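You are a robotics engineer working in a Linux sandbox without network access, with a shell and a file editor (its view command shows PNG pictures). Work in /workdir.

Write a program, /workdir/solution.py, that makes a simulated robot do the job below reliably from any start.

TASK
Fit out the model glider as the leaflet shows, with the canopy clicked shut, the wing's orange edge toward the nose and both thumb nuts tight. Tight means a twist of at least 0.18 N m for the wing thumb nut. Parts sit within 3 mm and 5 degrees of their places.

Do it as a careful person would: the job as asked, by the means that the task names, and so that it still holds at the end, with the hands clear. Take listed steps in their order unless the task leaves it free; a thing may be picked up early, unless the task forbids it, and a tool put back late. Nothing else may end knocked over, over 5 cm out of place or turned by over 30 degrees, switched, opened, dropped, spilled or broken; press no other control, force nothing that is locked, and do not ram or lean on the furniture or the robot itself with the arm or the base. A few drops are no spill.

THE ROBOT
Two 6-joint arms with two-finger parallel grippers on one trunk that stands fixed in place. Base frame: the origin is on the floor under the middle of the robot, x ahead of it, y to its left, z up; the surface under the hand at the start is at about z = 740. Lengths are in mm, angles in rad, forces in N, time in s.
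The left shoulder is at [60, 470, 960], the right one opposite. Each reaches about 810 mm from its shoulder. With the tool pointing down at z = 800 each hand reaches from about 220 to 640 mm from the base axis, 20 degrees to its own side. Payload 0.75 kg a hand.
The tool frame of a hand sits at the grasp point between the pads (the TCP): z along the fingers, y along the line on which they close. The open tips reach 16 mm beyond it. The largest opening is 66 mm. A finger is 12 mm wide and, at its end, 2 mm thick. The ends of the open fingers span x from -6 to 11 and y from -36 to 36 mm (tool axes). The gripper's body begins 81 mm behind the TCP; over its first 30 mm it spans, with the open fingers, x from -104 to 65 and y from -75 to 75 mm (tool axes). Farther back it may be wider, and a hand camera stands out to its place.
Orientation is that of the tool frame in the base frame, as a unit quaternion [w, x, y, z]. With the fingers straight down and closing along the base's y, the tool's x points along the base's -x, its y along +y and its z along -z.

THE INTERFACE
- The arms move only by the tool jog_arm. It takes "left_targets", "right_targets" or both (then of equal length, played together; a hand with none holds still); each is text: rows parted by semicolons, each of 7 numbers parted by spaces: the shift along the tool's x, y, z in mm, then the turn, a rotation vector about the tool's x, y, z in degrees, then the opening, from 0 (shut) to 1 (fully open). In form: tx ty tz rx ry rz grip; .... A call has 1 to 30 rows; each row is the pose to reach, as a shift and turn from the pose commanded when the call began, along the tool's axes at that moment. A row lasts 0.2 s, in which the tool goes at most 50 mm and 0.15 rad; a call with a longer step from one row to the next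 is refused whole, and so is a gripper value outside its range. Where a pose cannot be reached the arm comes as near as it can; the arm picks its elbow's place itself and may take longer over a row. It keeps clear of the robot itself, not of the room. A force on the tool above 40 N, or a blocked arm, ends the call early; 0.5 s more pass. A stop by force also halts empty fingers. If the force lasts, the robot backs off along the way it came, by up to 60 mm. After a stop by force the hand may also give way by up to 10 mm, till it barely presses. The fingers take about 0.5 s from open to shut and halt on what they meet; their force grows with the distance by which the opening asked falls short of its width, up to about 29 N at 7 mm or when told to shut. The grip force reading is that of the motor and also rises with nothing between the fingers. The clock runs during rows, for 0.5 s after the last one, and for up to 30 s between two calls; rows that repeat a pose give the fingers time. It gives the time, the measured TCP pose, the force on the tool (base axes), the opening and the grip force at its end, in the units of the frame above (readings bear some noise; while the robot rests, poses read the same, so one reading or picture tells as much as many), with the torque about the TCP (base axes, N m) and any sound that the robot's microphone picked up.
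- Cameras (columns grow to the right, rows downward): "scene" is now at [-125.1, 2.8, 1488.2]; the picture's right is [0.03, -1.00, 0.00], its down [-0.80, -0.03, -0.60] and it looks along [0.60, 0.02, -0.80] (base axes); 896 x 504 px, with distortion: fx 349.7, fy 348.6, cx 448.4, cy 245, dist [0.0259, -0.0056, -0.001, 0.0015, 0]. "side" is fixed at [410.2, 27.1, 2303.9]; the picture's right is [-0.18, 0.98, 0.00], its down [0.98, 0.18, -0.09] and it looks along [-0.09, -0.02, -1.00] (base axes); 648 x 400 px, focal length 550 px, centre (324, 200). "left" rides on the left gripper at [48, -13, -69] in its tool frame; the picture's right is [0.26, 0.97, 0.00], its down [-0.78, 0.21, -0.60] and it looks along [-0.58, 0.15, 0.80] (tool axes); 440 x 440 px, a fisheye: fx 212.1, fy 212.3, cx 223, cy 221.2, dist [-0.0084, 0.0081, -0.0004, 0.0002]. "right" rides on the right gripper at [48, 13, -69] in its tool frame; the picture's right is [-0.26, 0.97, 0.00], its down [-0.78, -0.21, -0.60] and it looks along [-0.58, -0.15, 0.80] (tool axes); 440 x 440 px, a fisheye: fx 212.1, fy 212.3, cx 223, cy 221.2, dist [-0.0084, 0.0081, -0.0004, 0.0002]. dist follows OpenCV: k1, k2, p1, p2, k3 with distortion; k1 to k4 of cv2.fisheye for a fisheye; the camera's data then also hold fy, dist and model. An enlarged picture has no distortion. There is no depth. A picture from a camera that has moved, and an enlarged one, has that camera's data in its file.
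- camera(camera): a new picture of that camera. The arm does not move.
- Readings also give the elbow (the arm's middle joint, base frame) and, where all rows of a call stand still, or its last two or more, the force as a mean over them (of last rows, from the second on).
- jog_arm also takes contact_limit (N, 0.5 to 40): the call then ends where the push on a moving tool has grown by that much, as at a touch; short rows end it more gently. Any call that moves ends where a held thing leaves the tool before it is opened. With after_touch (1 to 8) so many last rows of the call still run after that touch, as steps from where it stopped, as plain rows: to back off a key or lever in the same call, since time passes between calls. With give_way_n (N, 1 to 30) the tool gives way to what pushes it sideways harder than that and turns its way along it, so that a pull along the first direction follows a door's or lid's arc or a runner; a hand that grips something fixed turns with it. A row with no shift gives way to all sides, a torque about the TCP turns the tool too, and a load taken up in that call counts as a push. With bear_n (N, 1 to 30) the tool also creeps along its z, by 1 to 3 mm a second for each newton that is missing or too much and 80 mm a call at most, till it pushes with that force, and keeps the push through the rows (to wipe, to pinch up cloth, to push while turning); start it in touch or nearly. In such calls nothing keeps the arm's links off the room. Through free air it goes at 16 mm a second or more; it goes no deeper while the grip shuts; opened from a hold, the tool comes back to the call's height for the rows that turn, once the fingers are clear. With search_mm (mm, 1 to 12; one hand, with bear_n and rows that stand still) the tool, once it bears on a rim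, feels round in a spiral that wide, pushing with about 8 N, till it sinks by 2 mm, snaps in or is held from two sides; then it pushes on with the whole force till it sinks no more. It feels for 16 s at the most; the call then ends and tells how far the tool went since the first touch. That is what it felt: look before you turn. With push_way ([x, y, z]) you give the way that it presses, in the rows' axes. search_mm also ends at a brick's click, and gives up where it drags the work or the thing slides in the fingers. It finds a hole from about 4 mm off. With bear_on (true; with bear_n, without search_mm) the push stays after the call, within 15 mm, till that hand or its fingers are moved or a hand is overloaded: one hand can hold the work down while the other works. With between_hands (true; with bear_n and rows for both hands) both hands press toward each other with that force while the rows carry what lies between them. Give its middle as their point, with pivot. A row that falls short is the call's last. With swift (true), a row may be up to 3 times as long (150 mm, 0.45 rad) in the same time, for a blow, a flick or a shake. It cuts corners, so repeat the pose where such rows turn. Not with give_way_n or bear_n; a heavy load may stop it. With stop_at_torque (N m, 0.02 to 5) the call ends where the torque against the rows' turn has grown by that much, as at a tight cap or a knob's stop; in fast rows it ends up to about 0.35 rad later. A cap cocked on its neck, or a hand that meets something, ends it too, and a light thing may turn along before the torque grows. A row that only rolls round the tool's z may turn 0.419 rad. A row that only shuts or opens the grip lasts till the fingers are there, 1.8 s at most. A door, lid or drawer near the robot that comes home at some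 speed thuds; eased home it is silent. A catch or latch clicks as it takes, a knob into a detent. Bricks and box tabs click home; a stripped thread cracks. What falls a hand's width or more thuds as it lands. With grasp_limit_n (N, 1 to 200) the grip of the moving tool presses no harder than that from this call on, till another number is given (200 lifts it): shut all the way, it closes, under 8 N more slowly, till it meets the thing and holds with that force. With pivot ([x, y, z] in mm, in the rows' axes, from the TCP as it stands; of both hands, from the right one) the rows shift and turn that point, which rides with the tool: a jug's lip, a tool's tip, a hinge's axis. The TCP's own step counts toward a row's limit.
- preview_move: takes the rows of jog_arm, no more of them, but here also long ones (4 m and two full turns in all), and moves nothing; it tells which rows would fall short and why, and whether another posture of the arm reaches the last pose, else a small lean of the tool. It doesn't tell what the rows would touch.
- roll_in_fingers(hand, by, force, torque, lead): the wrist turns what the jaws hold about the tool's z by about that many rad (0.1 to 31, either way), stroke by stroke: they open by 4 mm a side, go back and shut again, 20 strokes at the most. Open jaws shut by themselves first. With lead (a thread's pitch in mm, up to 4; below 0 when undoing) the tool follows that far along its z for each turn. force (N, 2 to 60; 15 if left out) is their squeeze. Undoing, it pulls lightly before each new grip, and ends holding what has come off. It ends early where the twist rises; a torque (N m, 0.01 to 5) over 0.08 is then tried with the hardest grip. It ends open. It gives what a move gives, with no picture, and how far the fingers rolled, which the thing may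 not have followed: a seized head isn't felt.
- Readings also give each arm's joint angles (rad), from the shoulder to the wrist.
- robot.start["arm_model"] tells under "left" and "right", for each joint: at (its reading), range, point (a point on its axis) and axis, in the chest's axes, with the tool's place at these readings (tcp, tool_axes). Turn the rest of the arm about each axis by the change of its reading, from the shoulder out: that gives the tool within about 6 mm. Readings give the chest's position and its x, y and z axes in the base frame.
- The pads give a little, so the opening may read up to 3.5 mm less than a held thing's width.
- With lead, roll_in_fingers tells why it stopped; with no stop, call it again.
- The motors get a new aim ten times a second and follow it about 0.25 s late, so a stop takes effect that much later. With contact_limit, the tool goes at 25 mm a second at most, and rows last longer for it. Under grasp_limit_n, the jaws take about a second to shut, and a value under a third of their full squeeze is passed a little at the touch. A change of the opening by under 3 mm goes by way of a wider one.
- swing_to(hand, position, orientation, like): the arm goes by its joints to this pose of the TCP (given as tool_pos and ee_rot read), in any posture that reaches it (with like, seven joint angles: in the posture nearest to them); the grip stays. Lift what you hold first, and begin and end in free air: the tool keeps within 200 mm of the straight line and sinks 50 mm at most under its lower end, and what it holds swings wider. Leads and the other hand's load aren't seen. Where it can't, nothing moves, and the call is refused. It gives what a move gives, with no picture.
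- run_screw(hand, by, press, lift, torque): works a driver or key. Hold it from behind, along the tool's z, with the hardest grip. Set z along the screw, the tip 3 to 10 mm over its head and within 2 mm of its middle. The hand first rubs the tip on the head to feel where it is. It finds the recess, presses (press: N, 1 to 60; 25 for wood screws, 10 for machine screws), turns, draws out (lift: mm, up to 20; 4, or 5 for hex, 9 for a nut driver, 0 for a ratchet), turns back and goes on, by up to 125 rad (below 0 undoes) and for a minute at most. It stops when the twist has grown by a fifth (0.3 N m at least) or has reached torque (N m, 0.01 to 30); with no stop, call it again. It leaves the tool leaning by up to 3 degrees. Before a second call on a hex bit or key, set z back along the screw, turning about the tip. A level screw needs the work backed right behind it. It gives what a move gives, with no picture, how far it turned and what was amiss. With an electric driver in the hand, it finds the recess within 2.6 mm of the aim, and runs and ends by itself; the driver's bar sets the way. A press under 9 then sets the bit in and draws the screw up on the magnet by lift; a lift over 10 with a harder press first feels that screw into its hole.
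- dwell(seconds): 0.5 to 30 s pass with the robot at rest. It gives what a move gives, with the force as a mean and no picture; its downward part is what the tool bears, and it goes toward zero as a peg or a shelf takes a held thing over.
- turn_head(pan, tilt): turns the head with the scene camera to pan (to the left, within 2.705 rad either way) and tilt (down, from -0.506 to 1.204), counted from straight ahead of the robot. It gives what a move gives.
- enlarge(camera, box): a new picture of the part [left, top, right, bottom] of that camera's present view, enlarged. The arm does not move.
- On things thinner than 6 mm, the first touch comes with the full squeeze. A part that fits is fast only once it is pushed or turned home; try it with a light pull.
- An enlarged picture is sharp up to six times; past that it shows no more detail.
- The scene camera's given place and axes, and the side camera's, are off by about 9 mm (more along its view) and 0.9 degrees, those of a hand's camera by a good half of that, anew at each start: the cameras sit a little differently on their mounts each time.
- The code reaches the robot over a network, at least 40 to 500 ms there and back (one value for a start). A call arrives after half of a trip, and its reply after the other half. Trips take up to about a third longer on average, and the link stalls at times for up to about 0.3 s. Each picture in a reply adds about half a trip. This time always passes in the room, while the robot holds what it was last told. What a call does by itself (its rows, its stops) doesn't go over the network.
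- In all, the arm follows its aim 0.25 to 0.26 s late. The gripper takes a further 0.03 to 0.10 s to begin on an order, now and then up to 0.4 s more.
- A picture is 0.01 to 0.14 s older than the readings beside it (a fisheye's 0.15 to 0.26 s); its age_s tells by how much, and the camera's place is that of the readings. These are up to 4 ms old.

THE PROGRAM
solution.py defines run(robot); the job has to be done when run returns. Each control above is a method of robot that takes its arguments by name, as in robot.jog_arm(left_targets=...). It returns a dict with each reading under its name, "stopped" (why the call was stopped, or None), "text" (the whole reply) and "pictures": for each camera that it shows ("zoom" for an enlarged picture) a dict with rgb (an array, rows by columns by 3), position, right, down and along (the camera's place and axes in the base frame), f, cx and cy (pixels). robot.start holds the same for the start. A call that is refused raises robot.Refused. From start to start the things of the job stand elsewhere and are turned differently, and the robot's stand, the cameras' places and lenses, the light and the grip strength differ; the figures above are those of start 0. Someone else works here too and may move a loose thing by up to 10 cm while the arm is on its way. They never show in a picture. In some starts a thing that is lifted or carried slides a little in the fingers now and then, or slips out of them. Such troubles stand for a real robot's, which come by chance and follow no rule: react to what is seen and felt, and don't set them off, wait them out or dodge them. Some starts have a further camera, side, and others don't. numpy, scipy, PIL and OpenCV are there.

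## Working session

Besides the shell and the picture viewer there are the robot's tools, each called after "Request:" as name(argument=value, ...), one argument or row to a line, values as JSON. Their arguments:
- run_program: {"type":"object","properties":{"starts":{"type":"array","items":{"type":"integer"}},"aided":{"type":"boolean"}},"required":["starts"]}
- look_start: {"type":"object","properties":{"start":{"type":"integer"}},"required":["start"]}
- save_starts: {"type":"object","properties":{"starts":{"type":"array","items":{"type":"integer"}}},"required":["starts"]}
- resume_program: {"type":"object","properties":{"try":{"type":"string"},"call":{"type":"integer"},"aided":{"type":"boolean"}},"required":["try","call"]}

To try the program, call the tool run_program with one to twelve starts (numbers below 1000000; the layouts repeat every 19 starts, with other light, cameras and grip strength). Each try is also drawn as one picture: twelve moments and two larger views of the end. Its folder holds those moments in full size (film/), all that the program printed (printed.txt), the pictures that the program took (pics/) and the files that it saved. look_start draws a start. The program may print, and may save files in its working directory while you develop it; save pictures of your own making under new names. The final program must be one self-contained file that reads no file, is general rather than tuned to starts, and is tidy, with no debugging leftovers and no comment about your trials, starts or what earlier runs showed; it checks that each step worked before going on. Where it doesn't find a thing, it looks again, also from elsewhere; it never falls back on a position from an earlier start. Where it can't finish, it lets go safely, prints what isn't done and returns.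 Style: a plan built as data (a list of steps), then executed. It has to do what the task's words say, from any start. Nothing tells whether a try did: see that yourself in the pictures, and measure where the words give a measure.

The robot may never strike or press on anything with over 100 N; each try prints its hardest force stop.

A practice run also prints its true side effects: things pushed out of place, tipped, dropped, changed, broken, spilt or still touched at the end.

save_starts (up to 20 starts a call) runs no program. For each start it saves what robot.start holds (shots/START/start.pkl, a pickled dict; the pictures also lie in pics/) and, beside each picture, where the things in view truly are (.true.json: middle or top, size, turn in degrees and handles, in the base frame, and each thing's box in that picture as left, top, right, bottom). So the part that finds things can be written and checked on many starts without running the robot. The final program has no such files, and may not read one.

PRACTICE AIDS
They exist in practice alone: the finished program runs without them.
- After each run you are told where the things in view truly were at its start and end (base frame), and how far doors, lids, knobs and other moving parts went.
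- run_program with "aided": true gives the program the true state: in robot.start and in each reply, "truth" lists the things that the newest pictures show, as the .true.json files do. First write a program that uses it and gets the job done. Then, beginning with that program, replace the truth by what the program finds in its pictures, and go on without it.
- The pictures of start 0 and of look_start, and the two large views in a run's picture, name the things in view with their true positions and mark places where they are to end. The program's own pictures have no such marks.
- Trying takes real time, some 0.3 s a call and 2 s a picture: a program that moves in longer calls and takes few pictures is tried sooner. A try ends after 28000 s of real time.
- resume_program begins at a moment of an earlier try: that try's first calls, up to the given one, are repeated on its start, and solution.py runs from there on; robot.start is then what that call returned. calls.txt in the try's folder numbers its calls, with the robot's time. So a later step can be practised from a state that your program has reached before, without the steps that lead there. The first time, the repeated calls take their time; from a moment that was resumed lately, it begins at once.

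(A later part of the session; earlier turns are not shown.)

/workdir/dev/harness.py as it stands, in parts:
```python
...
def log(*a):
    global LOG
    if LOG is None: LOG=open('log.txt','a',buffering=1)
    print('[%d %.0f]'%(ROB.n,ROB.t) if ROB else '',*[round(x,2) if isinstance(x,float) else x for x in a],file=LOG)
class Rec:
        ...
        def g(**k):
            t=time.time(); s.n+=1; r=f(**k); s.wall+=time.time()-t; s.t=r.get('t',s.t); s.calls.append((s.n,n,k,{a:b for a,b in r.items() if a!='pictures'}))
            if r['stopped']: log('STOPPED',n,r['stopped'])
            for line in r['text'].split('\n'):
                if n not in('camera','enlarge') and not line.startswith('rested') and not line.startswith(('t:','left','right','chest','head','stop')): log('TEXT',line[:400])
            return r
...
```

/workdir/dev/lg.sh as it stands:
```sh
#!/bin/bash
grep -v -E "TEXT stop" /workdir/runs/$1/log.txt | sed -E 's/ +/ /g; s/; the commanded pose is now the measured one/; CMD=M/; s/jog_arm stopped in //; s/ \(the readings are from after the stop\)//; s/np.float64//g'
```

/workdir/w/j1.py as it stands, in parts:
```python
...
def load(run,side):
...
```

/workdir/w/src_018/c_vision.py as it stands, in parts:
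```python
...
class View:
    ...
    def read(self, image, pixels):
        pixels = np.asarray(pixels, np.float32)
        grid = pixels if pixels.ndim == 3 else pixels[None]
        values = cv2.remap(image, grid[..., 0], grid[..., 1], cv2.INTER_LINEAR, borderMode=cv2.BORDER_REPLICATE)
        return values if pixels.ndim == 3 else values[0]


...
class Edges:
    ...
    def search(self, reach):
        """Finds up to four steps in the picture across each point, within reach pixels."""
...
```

```bash
cd /workdir && cat src/d_arm.py
```

```text
# ---------------------------------------------------------------- arms

UPPER_ARM = np.array([59.55, 0, 300])
FOREARM = 300.0
WRIST_TO_TCP = 199.7
SHOULDER = {"left": np.array([60, 470, 960.0]), "right": np.array([60, -470, 960.0])}
JOINT_SIGNS = {"left": np.array([-1, 1, 1, -1, 1, -1]), "right": np.ones(6)}
# The elbow is kept bent and the wrist away from its singular posture, inside the joints' true ranges.
JOINT_LOW = np.array([-1.3, -1.0, 0.5, -1.9, 0.35, -2.95])
JOINT_HIGH = np.array([1.7, 1.15, 2.6, 1.9, 2.12, 2.95])
# How far a joint sags, how far it trails a slow command because of friction, and how its moves scatter.
SAG = np.array([0, 20, 10, 0, 0, 0]) / 1000
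TRAIL = np.array([5.5, 12, 6.5, 2, 1.5, 4]) / 1000
SCATTER = np.array([1.4, 2, 2.8, 1.8, 2.2, 2.5]) / 1000
# Joints that keep still best when their command is in the middle of the friction's dead band.
CENTRED = np.array([True, False, True, False, False, False])
JOINT_SETS = np.array(list(itertools.product((0, 1), repeat=6)))
FULL_GAP = 66.0
# The most that friction adds to the reading of a twist about the fingers, in N m.
ROLL_FRICTION = 0.2


def spin(axis, angles):
    """Rotations about the y (1) or z (2) axis by an array of angles."""
    R = np.zeros(np.shape(angles) + (3, 3))
    i, j = (axis + 1) % 3, (axis + 2) % 3
    R[..., axis, axis] = 1
    R[..., i, i] = R[..., j, j] = np.cos(angles)
    R[..., j, i] = np.sin(angles)
    R[..., i, j] = -R[..., j, i]
    return R


def forward(side, joints):
    """TCP poses and elbow places in the base frame, for one set of joint angles or for many."""
    q = np.moveaxis(joints * JOINT_SIGNS[side], -1, 0)
    upper = spin(2, q[0]) @ spin(1, q[1])
    fore = upper @ spin(1, q[2])
    elbow = SHOULDER[side] + upper @ UPPER_ARM
    T = np.zeros(q.shape[1:] + (4, 4))
    T[..., :3, :3] = fore @ spin(2, q[3]) @ spin(1, q[4]) @ spin(2, q[5])
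    T[..., :3, 3] = elbow + FOREARM * fore[..., 2] + WRIST_TO_TCP * T[..., :3, 2]
    T[..., 3, 3] = 1
    return T, elbow


def backward(side, T):
    """Joint angles for TCP poses in the base frame. For poses out of reach the arm points at them."""
    x, y, z = np.moveaxis(T[..., :3, 3] - WRIST_TO_TCP * T[..., :3, 2] - SHOULDER[side], -1, 0)
    length, lead = np.linalg.norm(UPPER_ARM), np.arctan2(UPPER_ARM[0], UPPER_ARM[2])
    bend = np.arccos(np.clip((x * x + y * y + z * z - length ** 2 - FOREARM ** 2) / (2 * length * FOREARM), -1, 0.98))
    waist = np.arctan2(y, x)
    lift = np.arctan2(np.hypot(x, y), z) - np.arctan2(FOREARM * np.sin(bend), length + FOREARM * np.cos(bend))
    M = np.swapaxes(spin(2, waist) @ spin(1, lift + bend), -1, -2) @ T[..., :3, :3]
    wrist = np.arctan2(M[..., 1, 2], M[..., 0, 2]), np.arccos(np.clip(M[..., 2, 2], -1, 1)), np.arctan2(M[..., 2, 1], -M[..., 2, 0])
    return np.stack([waist, lift - lead, bend + lead, *wrist], -1) * JOINT_SIGNS[side]


def joint_room(joints):
    """How far, in rad, joint angles stay from the nearest limit."""
    return np.minimum(joints - JOINT_LOW, JOINT_HIGH - joints).min(-1)


def screw(twist):
    return pose(rotation(twist[3:]), twist[:3])


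class Calibration:
    """A Kalman filter over what stands between an arm's readings and its true pose in the kit frame.

    The state holds the base's error, the joints' offsets, their play at the present posture and the
    error of the camera's mount.
    """
    BASE, OFFSETS, PLAY, MOUNT = (slice(k, k + 6) for k in range(0, 24, 6))
    PLAY_SPREAD = np.array([1.2, 1.5, 2, 3, 3, 3]) / 1000

    def __init__(self, side, base, mount):
        self.side, self.first_base, self.mount = side, base, mount
        self.state = np.zeros(24)
        self.covariance = np.diag(np.r_[16, 16, 5, np.array([0.4, 0.4, 1.2, 1, 1.2, 1.2, 2.5, 2.5, 2.5]) * DEG,
                                        self.PLAY_SPREAD, 0.3, 0.3, 0.4, np.full(3, 0.35 * DEG)] ** 2)

    def base(self):
        return screw(self.state[self.BASE]) @ self.first_base

    def offsets(self):
        return self.state[self.OFFSETS] + self.state[self.PLAY]

    def hand(self, joints):
        return self.base() @ forward(self.side, joints + self.offsets())[0] @ TIP

    def joints(self, T):
        return backward(self.side, inverse(self.base()) @ T @ inverse(TIP)) - self.offsets()

    def camera_in_hand(self):
        return screw(self.state[self.MOUNT]) @ self.mount

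    def camera(self, joints):
        return self.hand(joints) @ self.camera_in_hand()

    def slopes(self, joints):
        here, state, columns = self.camera(joints), self.state, []
        for step in np.eye(24) * 1e-5:
            self.state = state + step
            columns.append(twist_between(here, self.camera(joints)) / 1e-5)
        self.state = state
        return np.array(columns).T

    def doubt(self, joints):
        """The covariance of the camera's pose."""
        J = self.slopes(joints)
        return J @ self.covariance @ J.T

    def moved(self, distance):
        """The play of the joints is drawn anew as they move by so many rad."""
        kept = np.ones(24)
        kept[self.PLAY] = np.exp(-0.03 - distance / 0.3)
        self.state = self.state * kept
        self.covariance = self.covariance * np.outer(kept, kept)
        self.covariance[self.PLAY, self.PLAY] += np.diag(self.PLAY_SPREAD ** 2 * (1 - kept[self.PLAY] ** 2))

    def learn(self, joints, camera, covariance):
        """Takes in where the camera was seen to be, as a fit that began from this filter's belief."""
        change = twist_between(self.camera(joints), camera)
        self.covariance = self.covariance * max(1, (4 + change @ np.linalg.solve(self.doubt(joints), change)) / 10)
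        for _ in range(2):
            J = self.slopes(joints)
            gain = self.covariance @ J.T @ np.linalg.inv(J @ self.covariance @ J.T)
            self.state = self.state + gain @ twist_between(self.camera(joints), camera)
        self.covariance = self.covariance - gain @ (J @ self.covariance @ J.T - covariance) @ gain.T


class Trouble(Exception):
    """Something went otherwise than planned."""


class Hand:
    """One arm with its gripper. Joint angles are as read; poses are true ones in the kit frame.

    The arm takes only moves relative to its last command, so the hand keeps a belief about that
    command, its aim, and corrects it whenever the readings show how far the joints trail.
    """

    def __init__(self, robot, side, sounds):
        self.robot, self.side, self.sounds = robot, side, sounds
        self.calibration = None
        self.holding = self.hold = None
        self.hold_support = self.held_gap = 0.0
        self.idle_twists = [ROLL_FRICTION] * 2
        self.take_readings(robot.start)
        self.given_mount = inverse(self.read_pose) @ View(robot.start["pictures"][side]).given
        self.set_lead(np.zeros(6))
        self.opening = FULL_GAP

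    def take_readings(self, reply):
        def reading(name):
            return np.array(reply[f"{self.side}_{name}"], float)
        self.read_pose = pose(Rotation.from_quat(np.roll(reading("ee_rot"), -1)).as_matrix(), reading("tool_pos"))
        self.joints = np.delete(reading("joint angles"), 2)
        self.joints[:3] = backward(self.side, pose(forward(self.side, self.joints)[0], self.read_pose[:3, 3]))[:3]
        self.gap = float(reading("finger_gap"))
        self.force = reading("mean force" if f"{self.side}_mean force" in reply else "wrist_force")
        self.torque = reading("wrist_torque")
        self.sounds += re.findall(r"\w+", str(reply.get("heard", "")))

    def come_to_rest(self):
        for _ in range(4):
            before = self.read_pose[:3, 3]
            self.take_readings(self.robot.dwell(seconds=0.5))
            if np.linalg.norm(self.read_pose[:3, 3] - before) < 2:
                break

    def pose(self):
        return self.calibration.hand(self.joints)

    def held_pose(self):
        return self.pose() @ self.hold

    def as_read(self, way):
        """A direction of the kit frame in the base axes of the readings."""
        return self.read_pose[:3, :3] @ self.pose()[:3, :3].T @ way

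    def resistance(self, way):
        """The force that the hand meets along a direction."""
        return float(-self.force @ self.as_read(way))

    def twist(self, axis):
        """The torque about an axis that the hand meets when it turns clockwise."""
        return float(self.torque @ self.as_read(axis))

    def lead(self):
        return backward(self.side, self.aim) + SAG - self.joints

    def set_lead(self, lead):
        self.aim = forward(self.side, self.joints - SAG + lead)[0]

    def note_trailing(self, planned, moved):
        """Corrects the aim after a move in free air, where the joints that moved trail as planned."""
        lead, followed = self.lead(), moved * np.sign(planned) > 0.0015
        expected = np.where(followed, planned, np.clip(lead, -TRAIL, TRAIL))
        trust = np.minimum(np.where(followed, 0.3, 0.6) + np.abs(moved).max() / 0.15, 1)
        self.set_lead(lead + trust * (expected - lead))

    def jog(self, aims, **options):
        """Makes one call with a row for each commanded TCP pose. Returns why it was stopped, if it was."""
        rows = [np.r_[D[:3, 3], rotvec(D) / DEG, self.opening / FULL_GAP] for D in inverse(self.aim) @ aims]
        text = "; ".join(" ".join(f"{value:.3f}" for value in row) for row in rows)
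        reply = self.robot.jog_arm(**{f"{self.side}_targets": text}, **options)
        before, self.aim = self.joints, self.aim @ screw(np.r_[rows[-1][:3], rows[-1][3:6] * DEG])
        self.take_readings(reply)
        self.calibration.moved(np.abs(self.joints - before))
        if reply["stopped"] or "bear_n" in options:
            self.set_lead(np.zeros(6))
        return reply["stopped"]

    def command(self, aims, opening=None, rest=0, **options):
        """Plays commanded TCP poses as rows. The grip changes with the first of them."""
        self.opening = self.opening if opening is None else float(np.clip(opening, 0, FULL_GAP))
        aims = list(aims) + [aims[-1]] * rest
        for first in range(0, len(aims), 30):
            stopped = self.jog(aims[first:first + 30], **options)
            if stopped:
                return stopped
        return None

    def rows_through(self, commands, step):
        """Evenly spaced poses along a path of joint angles, none too far from the one before."""
        marks = np.linspace(0, len(commands) - 1, 20 * (len(commands) - 1) + 1)
        fine = np.stack([np.interp(marks, np.arange(len(commands)), q) for q in np.transpose(commands)], 1)
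        T = forward(self.side, fine)[0]
        turns = np.linalg.norm(np.diff(T[:, :3, :3], axis=0), axis=(1, 2)) / np.sqrt(2)
        shifts = np.linalg.norm(np.diff(T[:, :3, 3], axis=0), axis=1)
        effort = np.r_[0, np.cumsum(np.maximum(shifts / step, turns / min(step / 50, 0.135)))]
        rows = np.linspace(0, effort[-1], int(effort[-1]) + 2)[1:]
        return list(forward(self.side, np.stack([np.interp(rows, effort, q) for q in fine.T], 1))[0])

    def follow(self, *legs, step=45.0, free=True, **options):
        """Goes along paths of joint angles, leading each joint by what it sags and trails."""
        rows, before, commands = [], self.joints, [backward(self.side, self.aim)]
        lead = np.clip(self.lead(), -TRAIL, TRAIL)
        for leg in legs:
            commands = commands[-1:]
            for after in leg:
                lead = np.where(np.abs(after - before) > 0.002, np.sign(after - before) * TRAIL * (1 if step < 10 else 0.8), lead)
                commands += [before + 0.1 * (after - before) - SAG + lead, after - SAG + lead]
                before = after
            rows += self.rows_through(commands, step)
        start = self.joints
        stopped = self.command(rows, **options)
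        if free and not stopped:
            moved = np.abs(self.joints - start)
            self.note_trailing(lead, np.sign(lead) * moved * (moved > 0.004))
        return stopped

    def trace(self, path, step, **options):
        """Moves the command just as a path of joint angles moves, so that joints with little to do stay still."""
        return self.command(self.rows_through(backward(self.side, self.aim) + path - path[0], step), **options)

    def line(self, start, end):
        """Joint angles along a straight line."""
        twist = twist_between(start, end)
        count = int(max(np.linalg.norm(twist[:3]) / 20, np.linalg.norm(twist[3:]) / 0.1)) + 1
        return self.calibration.joints(np.array([nudge(start, twist * (k + 1) / count) for k in range(count)]))

    def go(self, *targets, **options):
        legs = [self.line(a, b) for a, b in zip((self.pose(),) + targets, targets)]
        if joint_room(np.vstack(legs)).min() < -0.25:
            raise Trouble(f"the {self.side} hand can't reach that far")
        return self.follow(*legs, **options)

    def miss(self, target, way):
        """The twist to a target, weighted by what matters on a move along the way, and the weights."""
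        along = np.outer(way, way)
        weights = block_diag(np.eye(3) - 0.6 * along, (0.4 * np.eye(3) + 0.3 * along) / DEG)
        return weights @ twist_between(self.pose(), target), weights

    def creep(self, target, way=Z, free=True):
        """A small exact move. Joints whose scatter would do more harm than good stay still. Tells whether any moved."""
        miss, weights = self.miss(target, way)
        here, lead = self.pose(), self.lead()
        J = weights @ np.array([twist_between(here, T) for T in self.calibration.hand(self.joints + 1e-5 * np.eye(6))]).T / 1e-5
        changes = np.linalg.pinv(J * JOINT_SETS[:, None]) @ miss * JOINT_SETS
        doubts = (0.7 * SCATTER + 0.06 * np.abs(np.sign(changes) * TRAIL - lead) + 0.04 * np.abs(changes)) * JOINT_SETS
        change = changes[(((changes @ J.T - miss) ** 2).sum(1) + ((doubts * np.linalg.norm(J, axis=0)) ** 2).sum(1)).argmin()]
        if not change.any():
            return False
        start, lead = self.joints, np.where(change, np.sign(change) * TRAIL, lead * ~CENTRED)
        commands = [backward(self.side, self.aim), start + 0.2 * change - SAG + lead, start + change - SAG + lead]
        if not self.command(self.rows_through(commands, 3 if free else 2), rest=1 if free else 2) and free:
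            self.note_trailing(lead, (self.joints - start) * (change != 0))
        return True

    def settle(self, target, way=Z, within=0.8, tries=3):
        """Creeps on till the readings put the hand at the target."""
        for _ in range(tries):
            if np.linalg.norm(self.miss(target, way)[0]) < within or not self.creep(target, way):
                break

    def push(self, way, distance, **options):
        """Moves the command on along a direction, whatever the hand meets."""
        steps = np.linspace(0, distance, int(abs(distance) / 2) + 2)[1:]
        return self.command([shift(self.as_read(way) * s) @ self.aim for s in steps], rest=2, **options)

    def wring(self, point, axis, angle):
        """Turns the command on clockwise about an axis through a point, whatever the hand meets."""
        centre = apply(self.aim @ TIP @ inverse(self.pose()), point)
        return self.command([shift(centre) @ turn(self.as_read(axis), -angle) @ shift(-centre) @ self.aim], rest=2)

    def seek(self, way, width):
        """Presses along a direction and feels round for an opening."""
        own_way = self.pose()[:3, :3].T @ way
        if not self.command([self.aim], rest=2, bear_n=5, search_mm=width, push_way=own_way.round(4).tolist()):
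            # A search that runs out leaves the command far from the hand. Any stop brings it back.
            self.push(way, 12, contact_limit=0.5)

    def relax(self):
        """Takes the load off a hand that leans on something, without moving it."""
        self.command(self.rows_through([backward(self.side, self.aim), self.joints - SAG], 4), rest=1)

    def grip(self, opening, **options):
        return self.command([self.aim], opening=opening, **options)
```

```bash
cd /workdir && python3 - <<'E'
import cv2, numpy as np
d='runs/022_start172/'
ims=[cv2.imread(d+'ck/0647_seat_nut.jpg'),cv2.imread(d+'pics/650_right.png'),cv2.imread(d+'pics/656_right.png'),cv2.imread(d+'pics/659_right.png'),cv2.imread(d+'pics/660_zoom.png'),cv2.imread(d+'ck/0661_seat_nut.jpg')]
ims=[cv2.resize(i,(500,500)) for i in ims]
cv2.imwrite('w/t.png',np.vstack([np.hstack(ims[:3]),np.hstack(ims[3:])]))
E
python3 - <<'E'
import pickle
c=pickle.load(open('/workdir/runs/022_start172/calls.pkl','rb'))
print(type(c),len(c))
for k in range(651,659):
    x=c[k]
    if isinstance(x,dict): print(k,{a:(str(b)[:300]) for a,b in x.items()})
    else: print(k,[str(y)[:900] for y in x])
E
```

```text
<class 'list'> 1614
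651 ['652', 'jog_arm', "{'right_targets': '-1.074 0.930 0.311 -0.277 -0.295 -0.007 0.667; -1.074 0.930 0.311 -0.277 -0.295 -0.007 0.667'}", '{\'stopped\': None, \'text\': "t: 1053.5\\nleft_tool_pos: [350.0, 468.9, 1062.5]\\nleft_ee_rot: [0.03, -0.007, 1.0, -0.005]\\nleft_wrist_force: [0.4, 0.5, -0.1]\\nleft_wrist_torque: [0.01, -0.03, 0.0]\\nleft_finger_gap: 65.5\\nleft_grip_force: 0.0\\nleft_joint angles: [-0.003, -0.269, 0.0, 1.85, 0.009, 1.501, 0.009]\\nleft_elbow: [38.1, 469.9, 1265.0]\\nright_tool_pos: [512.5, -135.7, 860.9]\\nright_ee_rot: [0.036, 0.998, -0.049, -0.011]\\nright_wrist_force: [17.0, 12.6, -0.6]\\nright_wrist_torque: [-0.09, 0.06, 0.05]\\nright_finger_gap: 43.9\\nright_grip_force: 0.0\\nright_joint angles: [0.651, 0.934, 0.0, 0.738, -0.042, 1.532, -2.391]\\nright_elbow: [280.1, -302.1, 1090.8]\\nright joints allow a turn about the tool\'s z of: [5.411, -0.524]\\nchest position: [0.0, -0.0, 960.1]\\nchest axes: [[1.0, 0.0, 0.0], [0.0, 1.0, 0.0], [0.0, 0.0, 1.0]]\\nhead pan, tilt: [0.154, 1.018]", \'t\': 1053.5, \'left_tool_pos\': [350.']
652 ['653', 'jog_arm', "{'right_targets': '0.000 0.000 0.000 0.000 0.000 0.000 0.000'}", '{\'stopped\': None, \'text\': "t: 1055.3\\nleft_tool_pos: [350.0, 468.9, 1062.5]\\nleft_ee_rot: [0.03, -0.007, 1.0, -0.005]\\nleft_wrist_force: [-0.5, -0.2, 0.1]\\nleft_mean force: [0.01, 0.04, 0.07]\\nleft_wrist_torque: [0.02, 0.04, 0.02]\\nleft_finger_gap: 65.5\\nleft_grip_force: 0.0\\nleft_joint angles: [-0.003, -0.269, 0.0, 1.85, 0.009, 1.501, 0.009]\\nleft_elbow: [38.1, 469.9, 1265.0]\\nright_tool_pos: [512.8, -136.9, 861.3]\\nright_ee_rot: [0.038, 0.998, -0.049, -0.011]\\nright_wrist_force: [12.2, 9.2, 0.0]\\nright_mean force: [13.74, 9.53, -0.2]\\nright_wrist_torque: [-0.1, 0.13, 0.08]\\nright_finger_gap: 23.0\\nright_grip_force: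 23.5\\nright_joint angles: [0.649, 0.932, 0.0, 0.74, -0.044, 1.534, -2.391]\\nright_elbow: [280.0, -303.1, 1090.9]\\nright joints allow a turn about the tool\'s z of: [5.411, -0.524]\\nchest position: [0.0, -0.0, 960.1]\\nchest axes: [[1.0, 0.0, 0.0], [0.0, 1.0, 0.0], [0.0, 0.0, 1']
653 ['654', 'jog_arm', "{'right_targets': '0.006 -0.204 -0.010 0.000 0.001 7.714 0.000; 0.038 -0.403 -0.020 0.000 0.001 15.429 0.000; 0.097 -0.592 -0.030 0.001 0.002 23.143 0.000; 0.182 -0.769 -0.038 0.001 0.002 30.857 0.000; 0.290 -0.930 -0.046 0.001 0.002 38.572 0.000; 0.419 -1.073 -0.053 0.001 0.002 46.286 0.000; 0.568 -1.194 -0.058 0.001 0.002 54.000 0.000; 0.734 -1.292 -0.063 0.001 0.002 61.714 0.000; 0.913 -1.365 -0.066 0.001 0.002 69.429 0.000; 1.103 -1.412 -0.067 0.000 0.001 77.143 0.000; 1.300 -1.431 -0.067 0.000 0.001 84.857 0.000; 1.501 -1.423 -0.066 -0.001 0.001 92.572 0.000; 1.701 -1.387 -0.063 -0.001 0.001 100.286 0.000; 1.897 -1.324 -0.059 -0.002 0.000 108.000 0.000; 2.087 -1.236 -0.054 -0.003 0.000 115.715 0.000; 2.266 -1.124 -0.048 -0.004 0.000 123.429 0.000; 2.430 -0.990 -0.040 -0.006 0.000 131.143 0.000; 2.578 -0.836 -0.032 -0.007 0.001 138.858 0.000; 2.707 -0.665 -0.023 -0.009 0.001 146.572 ", '{\'stopped\': None, \'text\': "t: 1062.1\\nleft_tool_pos: [350.0, 468.9, 1062.5]\\nleft_ee_rot: [0.03, -0.007, 1.0, -0.005]\\nleft_wrist_force: [-0.4, 1.2, -0.7]\\nleft_wrist_torque: [-0.01, 0.01, -0.02]\\nleft_finger_gap: 65.5\\nleft_grip_force: 0.0\\nleft_joint angles: [-0.003, -0.269, 0.0, 1.85, 0.009, 1.501, 0.009]\\nleft_elbow: [38.1, 469.9, 1265.0]\\nright_tool_pos: [515.2, -134.0, 870.1]\\nright_ee_rot: [0.009, 0.472, 0.881, -0.032]\\nright_wrist_force: [14.1, 11.0, 3.7]\\nright_wrist_torque: [0.05, 0.09, 0.16]\\nright_finger_gap: 23.0\\nright_grip_force: 22.7\\nright_joint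 angles: [0.651, 0.932, 0.0, 0.71, -0.04, 1.548, 1.635]\\nright_elbow: [280.0, -303.1, 1090.9]\\nright joints allow a turn about the tool\'s z of: [1.396, -4.712]\\nchest position: [-0.1, -0.0, 960.1]\\nchest axes: [[1.0, 0.0, 0.0001], [0.0, 1.0, 0.0], [-0.0001, 0.0, 1.0]]\\nhead pan, tilt: [0.154, 1.018]", \'t\': 1062.1, \'left_tool_pos\':']
654 ['655', 'jog_arm', "{'right_targets': '0.017 -0.192 0.005 -0.000 0.000 7.714 0.000; 0.062 -0.380 0.008 -0.000 0.000 15.429 0.000; 0.134 -0.562 0.011 -0.001 0.000 23.143 0.000; 0.234 -0.733 0.011 -0.001 0.000 30.857 0.000; 0.357 -0.891 0.011 -0.002 0.000 38.572 0.000', 'stop_at_torque': 0.15}", '{\'stopped\': None, \'text\': "t: 1063.9\\nleft_tool_pos: [350.0, 468.9, 1062.5]\\nleft_ee_rot: [0.03, -0.007, 1.0, -0.005]\\nleft_wrist_force: [0.0, -1.3, 0.2]\\nleft_wrist_torque: [0.01, -0.02, -0.02]\\nleft_finger_gap: 65.5\\nleft_grip_force: 0.1\\nleft_joint angles: [-0.003, -0.269, 0.0, 1.85, 0.009, 1.501, 0.009]\\nleft_elbow: [38.1, 469.9, 1265.0]\\nright_tool_pos: [515.0, -134.4, 870.1]\\nright_ee_rot: [0.019, 0.736, 0.676, -0.025]\\nright_wrist_force: [6.4, 3.9, 2.3]\\nright_wrist_torque: [0.1, -0.11, 0.12]\\nright_finger_gap: 23.0\\nright_grip_force: 23.2\\nright_joint angles: [0.651, 0.927, 0.0, 0.721, -0.042, 1.541, 2.309]\\nright_elbow: [279.0, -303.1, 1092.2]\\nright joints allow a turn about the tool\'s z of: [0.698, -5.236]\\nchest position: [0.0, -0.0, 960.1]\\nchest axes: [[1.0, 0.0, 0.0], [0.0, 1.0, 0.0], [0.0, 0.0, 1.0]]\\nhead pan, tilt: [0.154, 1.018]", \'t\': 1063.9, \'left_tool_pos\': [350.0, ']
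655 ['656', 'jog_arm', "{'right_targets': '0.000 0.000 0.000 0.000 0.000 0.000 0.667'}", '{\'stopped\': None, \'text\': "t: 1065.1\\nleft_tool_pos: [350.0, 468.9, 1062.5]\\nleft_ee_rot: [0.03, -0.007, 1.0, -0.005]\\nleft_wrist_force: [0.2, -0.1, 0.0]\\nleft_mean force: [-0.18, -0.29, -0.12]\\nleft_wrist_torque: [0.01, 0.02, -0.04]\\nleft_finger_gap: 65.5\\nleft_grip_force: 0.1\\nleft_joint angles: [-0.003, -0.269, 0.0, 1.85, 0.009, 1.501, 0.009]\\nleft_elbow: [38.1, 469.9, 1265.0]\\nright_tool_pos: [514.0, -135.1, 868.7]\\nright_ee_rot: [0.019, 0.74, 0.672, -0.028]\\nright_wrist_force: [6.5, 4.6, 1.4]\\nright_mean force: [7.65, 5.78, 1.32]\\nright_wrist_torque: [0.04, 0.02, 0.14]\\nright_finger_gap: 44.3\\nright_grip_force: 0.1\\nright_joint angles: [0.651, 0.927, 0.0, 0.726, -0.042, 1.541, 2.32]\\nright_elbow: [278.9, -302.9, 1093.0]\\nright joints allow a turn about the tool\'s z of: [0.698, -5.236]\\nchest position: [0.0, -0.0, 960.1]\\nchest axes: [[1.0, 0.0, 0.0], [0.0, 1.0, 0.0], [0.0, 0.0, 1.0]']
656 ['657', 'jog_arm', "{'right_targets': '0.002 0.201 0.001 0.001 -0.000 -7.714 0.667; 0.031 0.396 -0.000 0.001 -0.000 -15.429 0.667; 0.087 0.583 -0.002 0.002 -0.000 -23.143 0.667; 0.170 0.759 -0.006 0.002 -0.000 -30.857 0.667; 0.276 0.919 -0.011 0.002 -0.000 -38.572 0.667; 0.406 1.062 -0.017 0.002 -0.000 -46.286 0.667; 0.555 1.184 -0.024 0.002 -0.000 -54.000 0.667; 0.722 1.284 -0.032 0.002 -0.000 -61.714 0.667; 0.904 1.359 -0.041 0.002 -0.000 -69.429 0.667; 1.096 1.408 -0.050 0.001 -0.000 -77.143 0.667; 1.297 1.431 -0.060 0.001 -0.001 -84.857 0.667; 1.501 1.426 -0.071 0.000 -0.001 -92.572 0.667; 1.706 1.395 -0.081 -0.000 -0.002 -100.286 0.667; 1.908 1.337 -0.091 -0.001 -0.002 -108.000 0.667; 2.102 1.254 -0.102 -0.002 -0.003 -115.715 0.667; 2.287 1.147 -0.111 -0.002 -0.004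 -123.429 0.667; 2.457 1.019 -0.120 -0.003 -0.005 -131.143 0.667; 2.611 0.871 -0.129 -0.003 -0.007 -138.858 0.667; 2.745 0.706 -0.136 -0.004", '{\'stopped\': None, \'text\': "t: 1071.9\\nleft_tool_pos: [350.0, 468.9, 1062.5]\\nleft_ee_rot: [0.03, -0.007, 1.0, -0.005]\\nleft_wrist_force: [0.0, 0.5, -0.6]\\nleft_wrist_torque: [0.0, 0.01, -0.01]\\nleft_finger_gap: 65.5\\nleft_grip_force: 0.0\\nleft_joint angles: [-0.003, -0.267, 0.0, 1.85, 0.009, 1.501, 0.009]\\nleft_elbow: [38.1, 469.9, 1265.0]\\nright_tool_pos: [514.7, -133.8, 867.0]\\nright_ee_rot: [0.033, 0.923, -0.383, 0.003]\\nright_wrist_force: [9.2, 7.1, 1.0]\\nright_wrist_torque: [-0.04, 0.08, -0.09]\\nright_finger_gap: 44.3\\nright_grip_force: 0.1\\nright_joint angles: [0.651, 0.935, 0.0, 0.714, -0.04, 1.545, -1.703]\\nright_elbow: [280.0, -302.0, 1090.0]\\nright joints allow a turn about the tool\'s z of: [4.712, -1.222]\\nchest position: [0.0, -0.0, 960.1]\\nchest axes: [[1.0, 0.0, 0.0], [0.0, 1.0, 0.0], [0.0, 0.0, 1.0]]\\nhead pan, tilt: [0.154, 1.018]", \'t\': 1071.9, \'left_tool_pos\': [350.0, 4']
657 ['658', 'jog_arm', "{'right_targets': '0.016 0.193 0.008 -0.000 -0.000 -7.714 0.667; 0.061 0.384 0.016 -0.000 -0.000 -15.429 0.667; 0.133 0.569 0.026 -0.000 -0.001 -23.143 0.667; 0.231 0.745 0.036 -0.001 -0.001 -30.857 0.667; 0.354 0.908 0.046 -0.001 -0.002 -38.572 0.667; 0.354 0.908 0.046 -0.001 -0.002 -38.572 0.667'}", '{\'stopped\': None, \'text\': "t: 1074.0\\nleft_tool_pos: [350.0, 468.9, 1062.5]\\nleft_ee_rot: [0.03, -0.007, 1.0, -0.005]\\nleft_wrist_force: [-0.4, 0.5, -0.2]\\nleft_wrist_torque: [-0.01, 0.01, -0.01]\\nleft_finger_gap: 65.5\\nleft_grip_force: 0.2\\nleft_joint angles: [-0.003, -0.267, 0.0, 1.85, 0.009, 1.501, 0.009]\\nleft_elbow: [38.1, 469.9, 1265.0]\\nright_tool_pos: [514.1, -136.9, 863.6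]\\nright_ee_rot: [0.036, 0.998, -0.052, -0.01]\\nright_wrist_force: [6.3, 4.0, 0.5]\\nright_wrist_torque: [0.0, -0.15, -0.15]\\nright_finger_gap: 43.9\\nright_grip_force: 0.2\\nright_joint angles: [0.649, 0.935, 0.0, 0.726, -0.044, 1.541, -2.388]\\nright_elbow: [280.9, -303.0, 1090.0]\\nright joints allow a turn about the tool\'s z of: [5.411, -0.524]\\nchest position: [0.0, -0.0, 960.1]\\nchest axes: [[1.0, 0.0, 0.0], [0.0, 1.0, 0.0], [0.0, 0.0, 1.0]]\\nhead pan, tilt: [0.154, 1.018]", \'t\': 1074.0, \'left_tool_pos\': [350.0']
658 ['659', 'dwell', "{'seconds': 0.5}", "{'stopped': None, 'text': 't: 1075.3\\nleft_tool_pos: [350.0, 468.9, 1062.5]\\nleft_ee_rot: [0.03, -0.007, 1.0, -0.005]\\nleft_wrist_force: [0.6, 0.2, -0.7]\\nleft_mean force: [-0.18, 0.01, -0.26]\\nleft_wrist_torque: [-0.05, 0.02, 0.01]\\nleft_finger_gap: 65.5\\nleft_grip_force: 0.1\\nleft_joint angles: [-0.003, -0.267, 0.0, 1.85, 0.009, 1.501, 0.009]\\nleft_elbow: [38.1, 469.9, 1265.0]\\nright_tool_pos: [513.9, -136.8, 863.7]\\nright_ee_rot: [0.036, 0.998, -0.052, -0.01]\\nright_wrist_force: [5.4, 4.7, -1.2]\\nright_mean force: [5.59, 3.9, -0.64]\\nright_wrist_torque: [0.0, -0.14, -0.15]\\nright_finger_gap: 44.3\\nright_grip_force: 0.2\\nright_joint angles: [0.648, 0.935, 0.0, 0.726, -0.042, 1.541, -2.388]\\nright_elbow: [280.9, -303.0, 1090.0]\\nchest position: [0.0, -0.0, 960.1]\\nchest axes: [[1.0, 0.0, 0.0], [0.0, 1.0, 0.0], [0.0, 0.0, 1.0]]\\nhead pan, tilt: [0.154, 1.018]', 't': 1075.3, 'left_tool_po"]
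```

View /workdir/w/t.png

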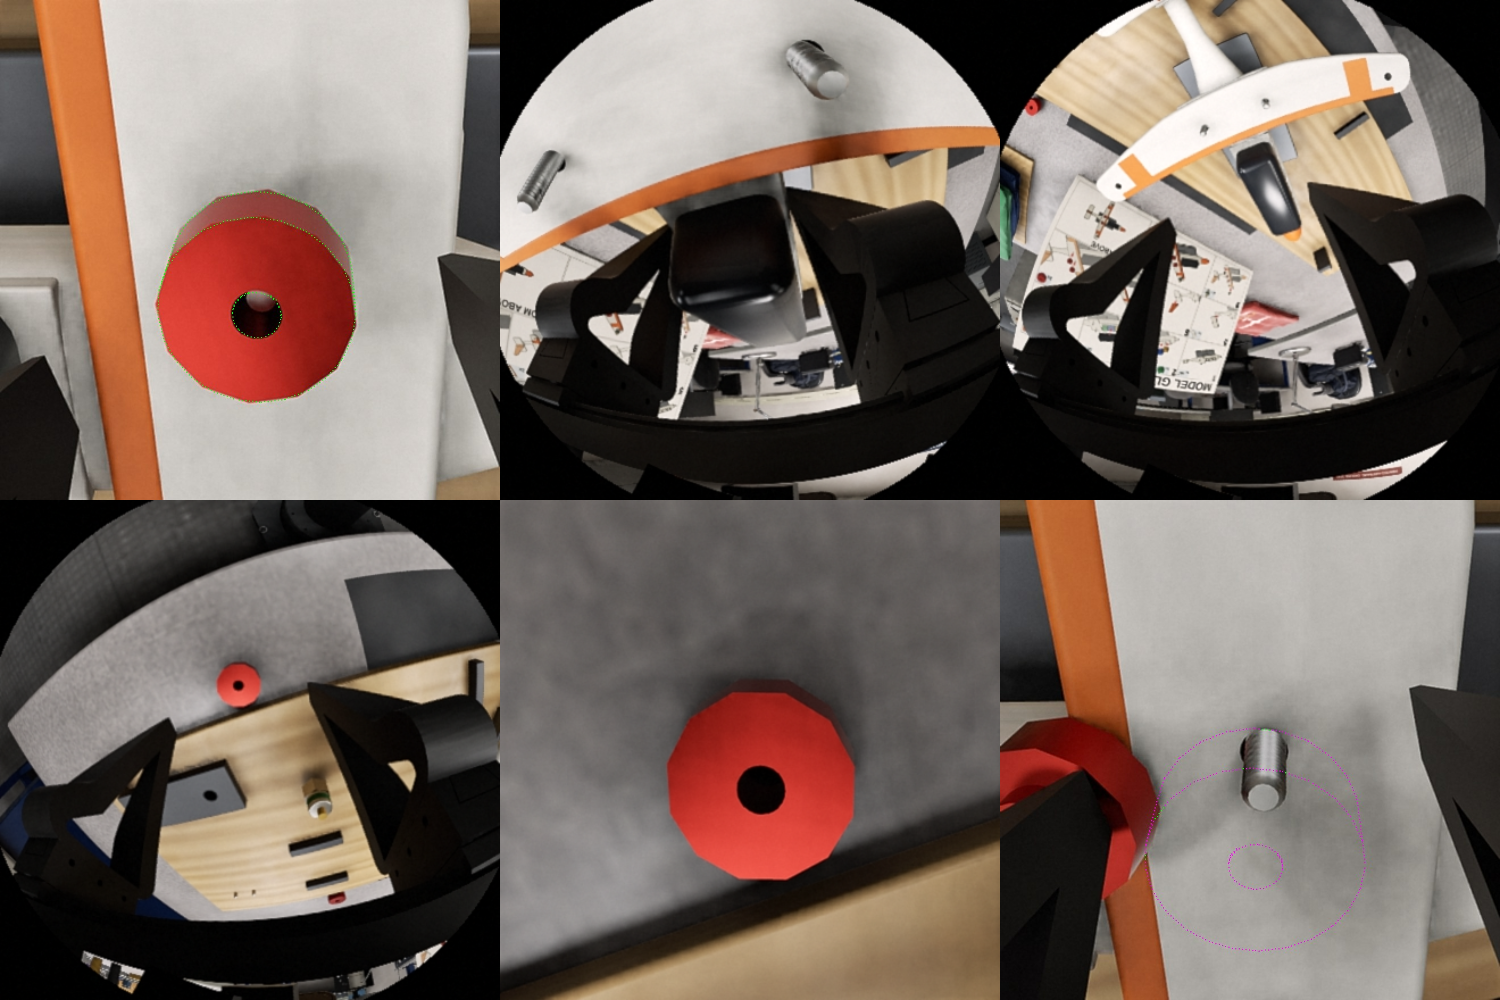

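```bash
cd /workdir && cat > w/rise.py <<'E'
import re,glob,numpy as np,sys
rows=[]
for f in sorted(glob.glob('runs/02[0-9]_start*/log.txt')+glob.glob('runs/019_start*/log.txt')):
    L=open(f).read().split('\n'); g=None; F=None; last=None
    for l in L:
        l=re.sub(r' +',' ',l.replace('np.float64',''))
        m=re.search(r'\] creep \w \[(.*?)\] \[(.*?)\]',l)
        if m: F=np.array(m.group(2).split(),float)
        m=re.search(r'\] grip 0.0 (\S+) \[(.*?)\]',l)
        if m: g=np.array(m.group(2).split(),float); Fg=F; last=None
        m=re.search(r'\] twist (\S+) gap (\S+) \[(.*?)\]',l)
        if m and last is None: last=np.array(m.group(3).split(),float)
        m=re.search(r'turn_nut out (\S+) angle (\S+)',l)
        if m and g is not None and last is not None:
            rows.append((f.split('/')[1],float(m.group(1)),float(m.group(2)),last[2]-g[2],np.linalg.norm(Fg[:2]) if Fg is not None else 0))
a=np.array([r[1:] for r in rows])
for lo,hi in ((5.2,9),(4.5,5.2),(3,4.5),(1.2,3),(-1,1.2)):
    s=a[(a[:,0]>lo)&(a[:,0]<=hi)]
    print(lo,hi,len(s),np.percentile(s[:,2],[0,5,25,50,75,95,99,100]).round(1))
for r in sorted(rows,key=lambda r:-r[3])[:15]: print(r[0],np.round(r[1:],1))
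E
python3 w/rise.py
```

```text
5.2 9 77 [-2.1 -1.2 -0.9 -0.8 -0.5  0.1  3.8  9. ]
4.5 5.2 72 [-1.6 -1.  -0.7 -0.4 -0.2  0.1  0.3  0.4]
3 4.5 157 [-2.1 -1.  -0.6 -0.5 -0.2  0.2  0.3  0.7]
1.2 3 171 [-1.2 -0.9 -0.7 -0.5 -0.2  0.2  0.5  0.7]
-1 1.2 186 [-1.3 -0.8 -0.5 -0.2  0.   0.2  0.5  0.8]
022_start172 [  5.5 270.    9.   21.2]
021_start157 [  5.4 270.    2.2  14. ]
019_start81 [  0.6 270.    0.8  12.1]
022_start172 [ 1.3 98.   0.7 19.9]
021_start166 [  1.  270.    0.7  23.9]
022_start177 [  3.3 270.    0.7   0.5]
022_start171 [  1.6 270.    0.6   4.3]
019_start77 [  1.  270.    0.5   9.6]
022_start172 [ 5.6 98.   0.5  6.9]
022_start187 [  1.6 270.    0.5  18.1]
022_start171 [  5.1 270.    0.4   3.5]
022_start172 [ 0.7 98.   0.4 10.1]
019_start85 [ 2.  90.   0.4  2.4]
022_start172 [ 3.8 98.   0.4 19.5]
022_start172 [ 2.9 98.   0.4 18.6]
```

```bash
cd /workdir && dev/lg.sh 022_start172 | awk -F'[][ ]' '$2>=1555' | cut -c1-200 | head -70; python3 - <<'E'
import cv2, numpy as np
d='/workdir/runs/022_start172/ck/'
ims=[cv2.imread(d+n) for n in ('1560_seat_nose.jpg','1564_seat_nose.jpg','1578_rec_nose.jpg','1580_rec_nose.jpg','1584_rec_nose.jpg','1599_con_nose.jpg','1603_rec_nose.jpg','1604_con_nose.jpg')]
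ims=[cv2.resize(i,(400,400)) for i in ims]
cv2.imwrite('/workdir/w/t.png',np.vstack([np.hstack(ims[:4]),np.hstack(ims[4:])]))
E
```

```text
[1555 2785] see r d [-0.2 0.1 0.2 0 0 0] fus [5.6 -5.7 -0.7] sup 0.62
[1555 2785] slide_glider [6.4 -5.4 0 0 0 -0.7] 5s
[1555 2785] ===== see that all has stayed in place
[1559 2793] see l d [-0.5 0.5 -0.6 0.1 0.2 0] fus [5.6 -5.9 -0.7] sup 0.67
[1560 2793] measure_seating nose sup 0.67 out 2.1 beside 0.5 turned 0.7
[1563 2801] see l d [-0.2 0.2 -0.1 0.1 0.1 0] fus [5.4 -5.8 -0.6] sup 0.7
[1564 2801] measure_seating nose sup 0.70 out 1.9 beside 0.1 turned 1.3
[1564 2801] TROUBLE Trouble("the nose isn't in its place")
[1566 2805] grip 66.0 65.9 [37.2 258.6 101.6]
[1569 2809] grip 66.0 65.9 [-151.4 -371.9 294.7]
[1573 2817] see r d [0.1 0.2 0.2 0 -0.1 0.1] fus [5.4 -6 -0.6] sup 0.61
[1573 2817] plan_route nose 0.4 left z [-.01 -.27 -.96] w 32 stage None
[1577 2827] see l d [-0.6 0.4 -0.3 0.1 0.1 0] fus [5.6 -5.8 -0.6] sup 0.64
[1578 2827] recognise nose [17.7 193.8 57.6] 0.33 [22 206.1 16.1] up[1.00 -.00 .00]
[1579 2827] recognise nose [16.5 220.5 0] 0.31 [22 206.3 16.1] up[1.00 -.00 -.00]
[1580 2827] recognise nose [13.8 188.8 62.2] 0.27 [22.4 193.8 79.2] up[1.00 .00 .00]
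[1580 2827] recognise nose [32 186.3 0] 0.34 [12 206.5 16.1] up[1.00 .00 -.00]
[1580 2827] confirm nose False None False 7s
[1580 2827] pick_up nose False gap 65.9 [-12.8 9.8 0.6] 7s
[1583 2839] see l d [0.5 0.2 0 0.1 -0.1 0] fus [5.5 -5.8 -0.6] sup None
[1584 2839] recognise nose [-10.4 131.7 0] 0.53 [-9.2 144.1 16.1] up[1.00 -.00 .00]
[1584 2839] plan_route nose None
[1584 2839] TROUBLE Trouble('no hand can bring the nose to its place')
[1586 2845] grip 66.0 65.9 [95.3 385.2 103.2]
[1589 2849] grip 66.0 65.9 [-147.5 -370.3 292.4]
[1593 2857] see r d [-0.2 0 -0.4 0 0.1 0] fus [5.4 -5.6 -0.5] sup 0.6
[1597 2866] see l d [-0.7 0.5 -0.4 0.1 0.1 -0.1] fus [5.3 -6 -0.5] sup 0.57
[1598 2866] recognise nose [-9.2 144.1 16.1] 0.05 [-19.3 122.6 16.1] up[1.00 -.00 .00]
[1599 2866] recognise nose [70.4 221.4 0] 0.4 [47.6 198.8 16.1] up[1.00 .00 .00]
[1599 2866] confirm nose False [47.6 198.8 16.1] up[1.00 .00 .00] 0.4
[1599 2866] plan_route nose 1.35 left z [.23 -.12 -.97] w 32 stage None
[1602 2877] see l d [-0.3 -0.1 -0.1 0 0 -0.1] fus [5.5 -6 -0.6] sup 0.59
[1603 2877] recognise nose [47.6 198.8 16.1] 0.43 [13.5 168 16.1] up[1.00 .00 .00]
[1604 2877] recognise nose [11 159.4 0] 0.42 [13.7 167.5 16.1] up[1.00 .00 .00]
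[1604 2877] confirm nose False [13.7 167.5 16.1] up[1.00 .00 .00] 0.42
[1604 2877] pick_up nose False gap 65.9 [2.5 -2 3.1]
[1604 2877] plan_route nose None
[1604 2877] TROUBLE Trouble('no hand can bring the nose to its place')
[1606 2886] grip 66.0 65.9 [43.7 219.7 54.2]
[1609 2890] grip 66.0 65.9 [-147.3 -376.6 298]
[1613 2898] see r d [0 -0.1 -0.3 -0.1 0 0.1] fus [5.4 -5.8 -0.5] sup 0.59
[1614 2903] wall 4917.55 4574.01 323.0
```

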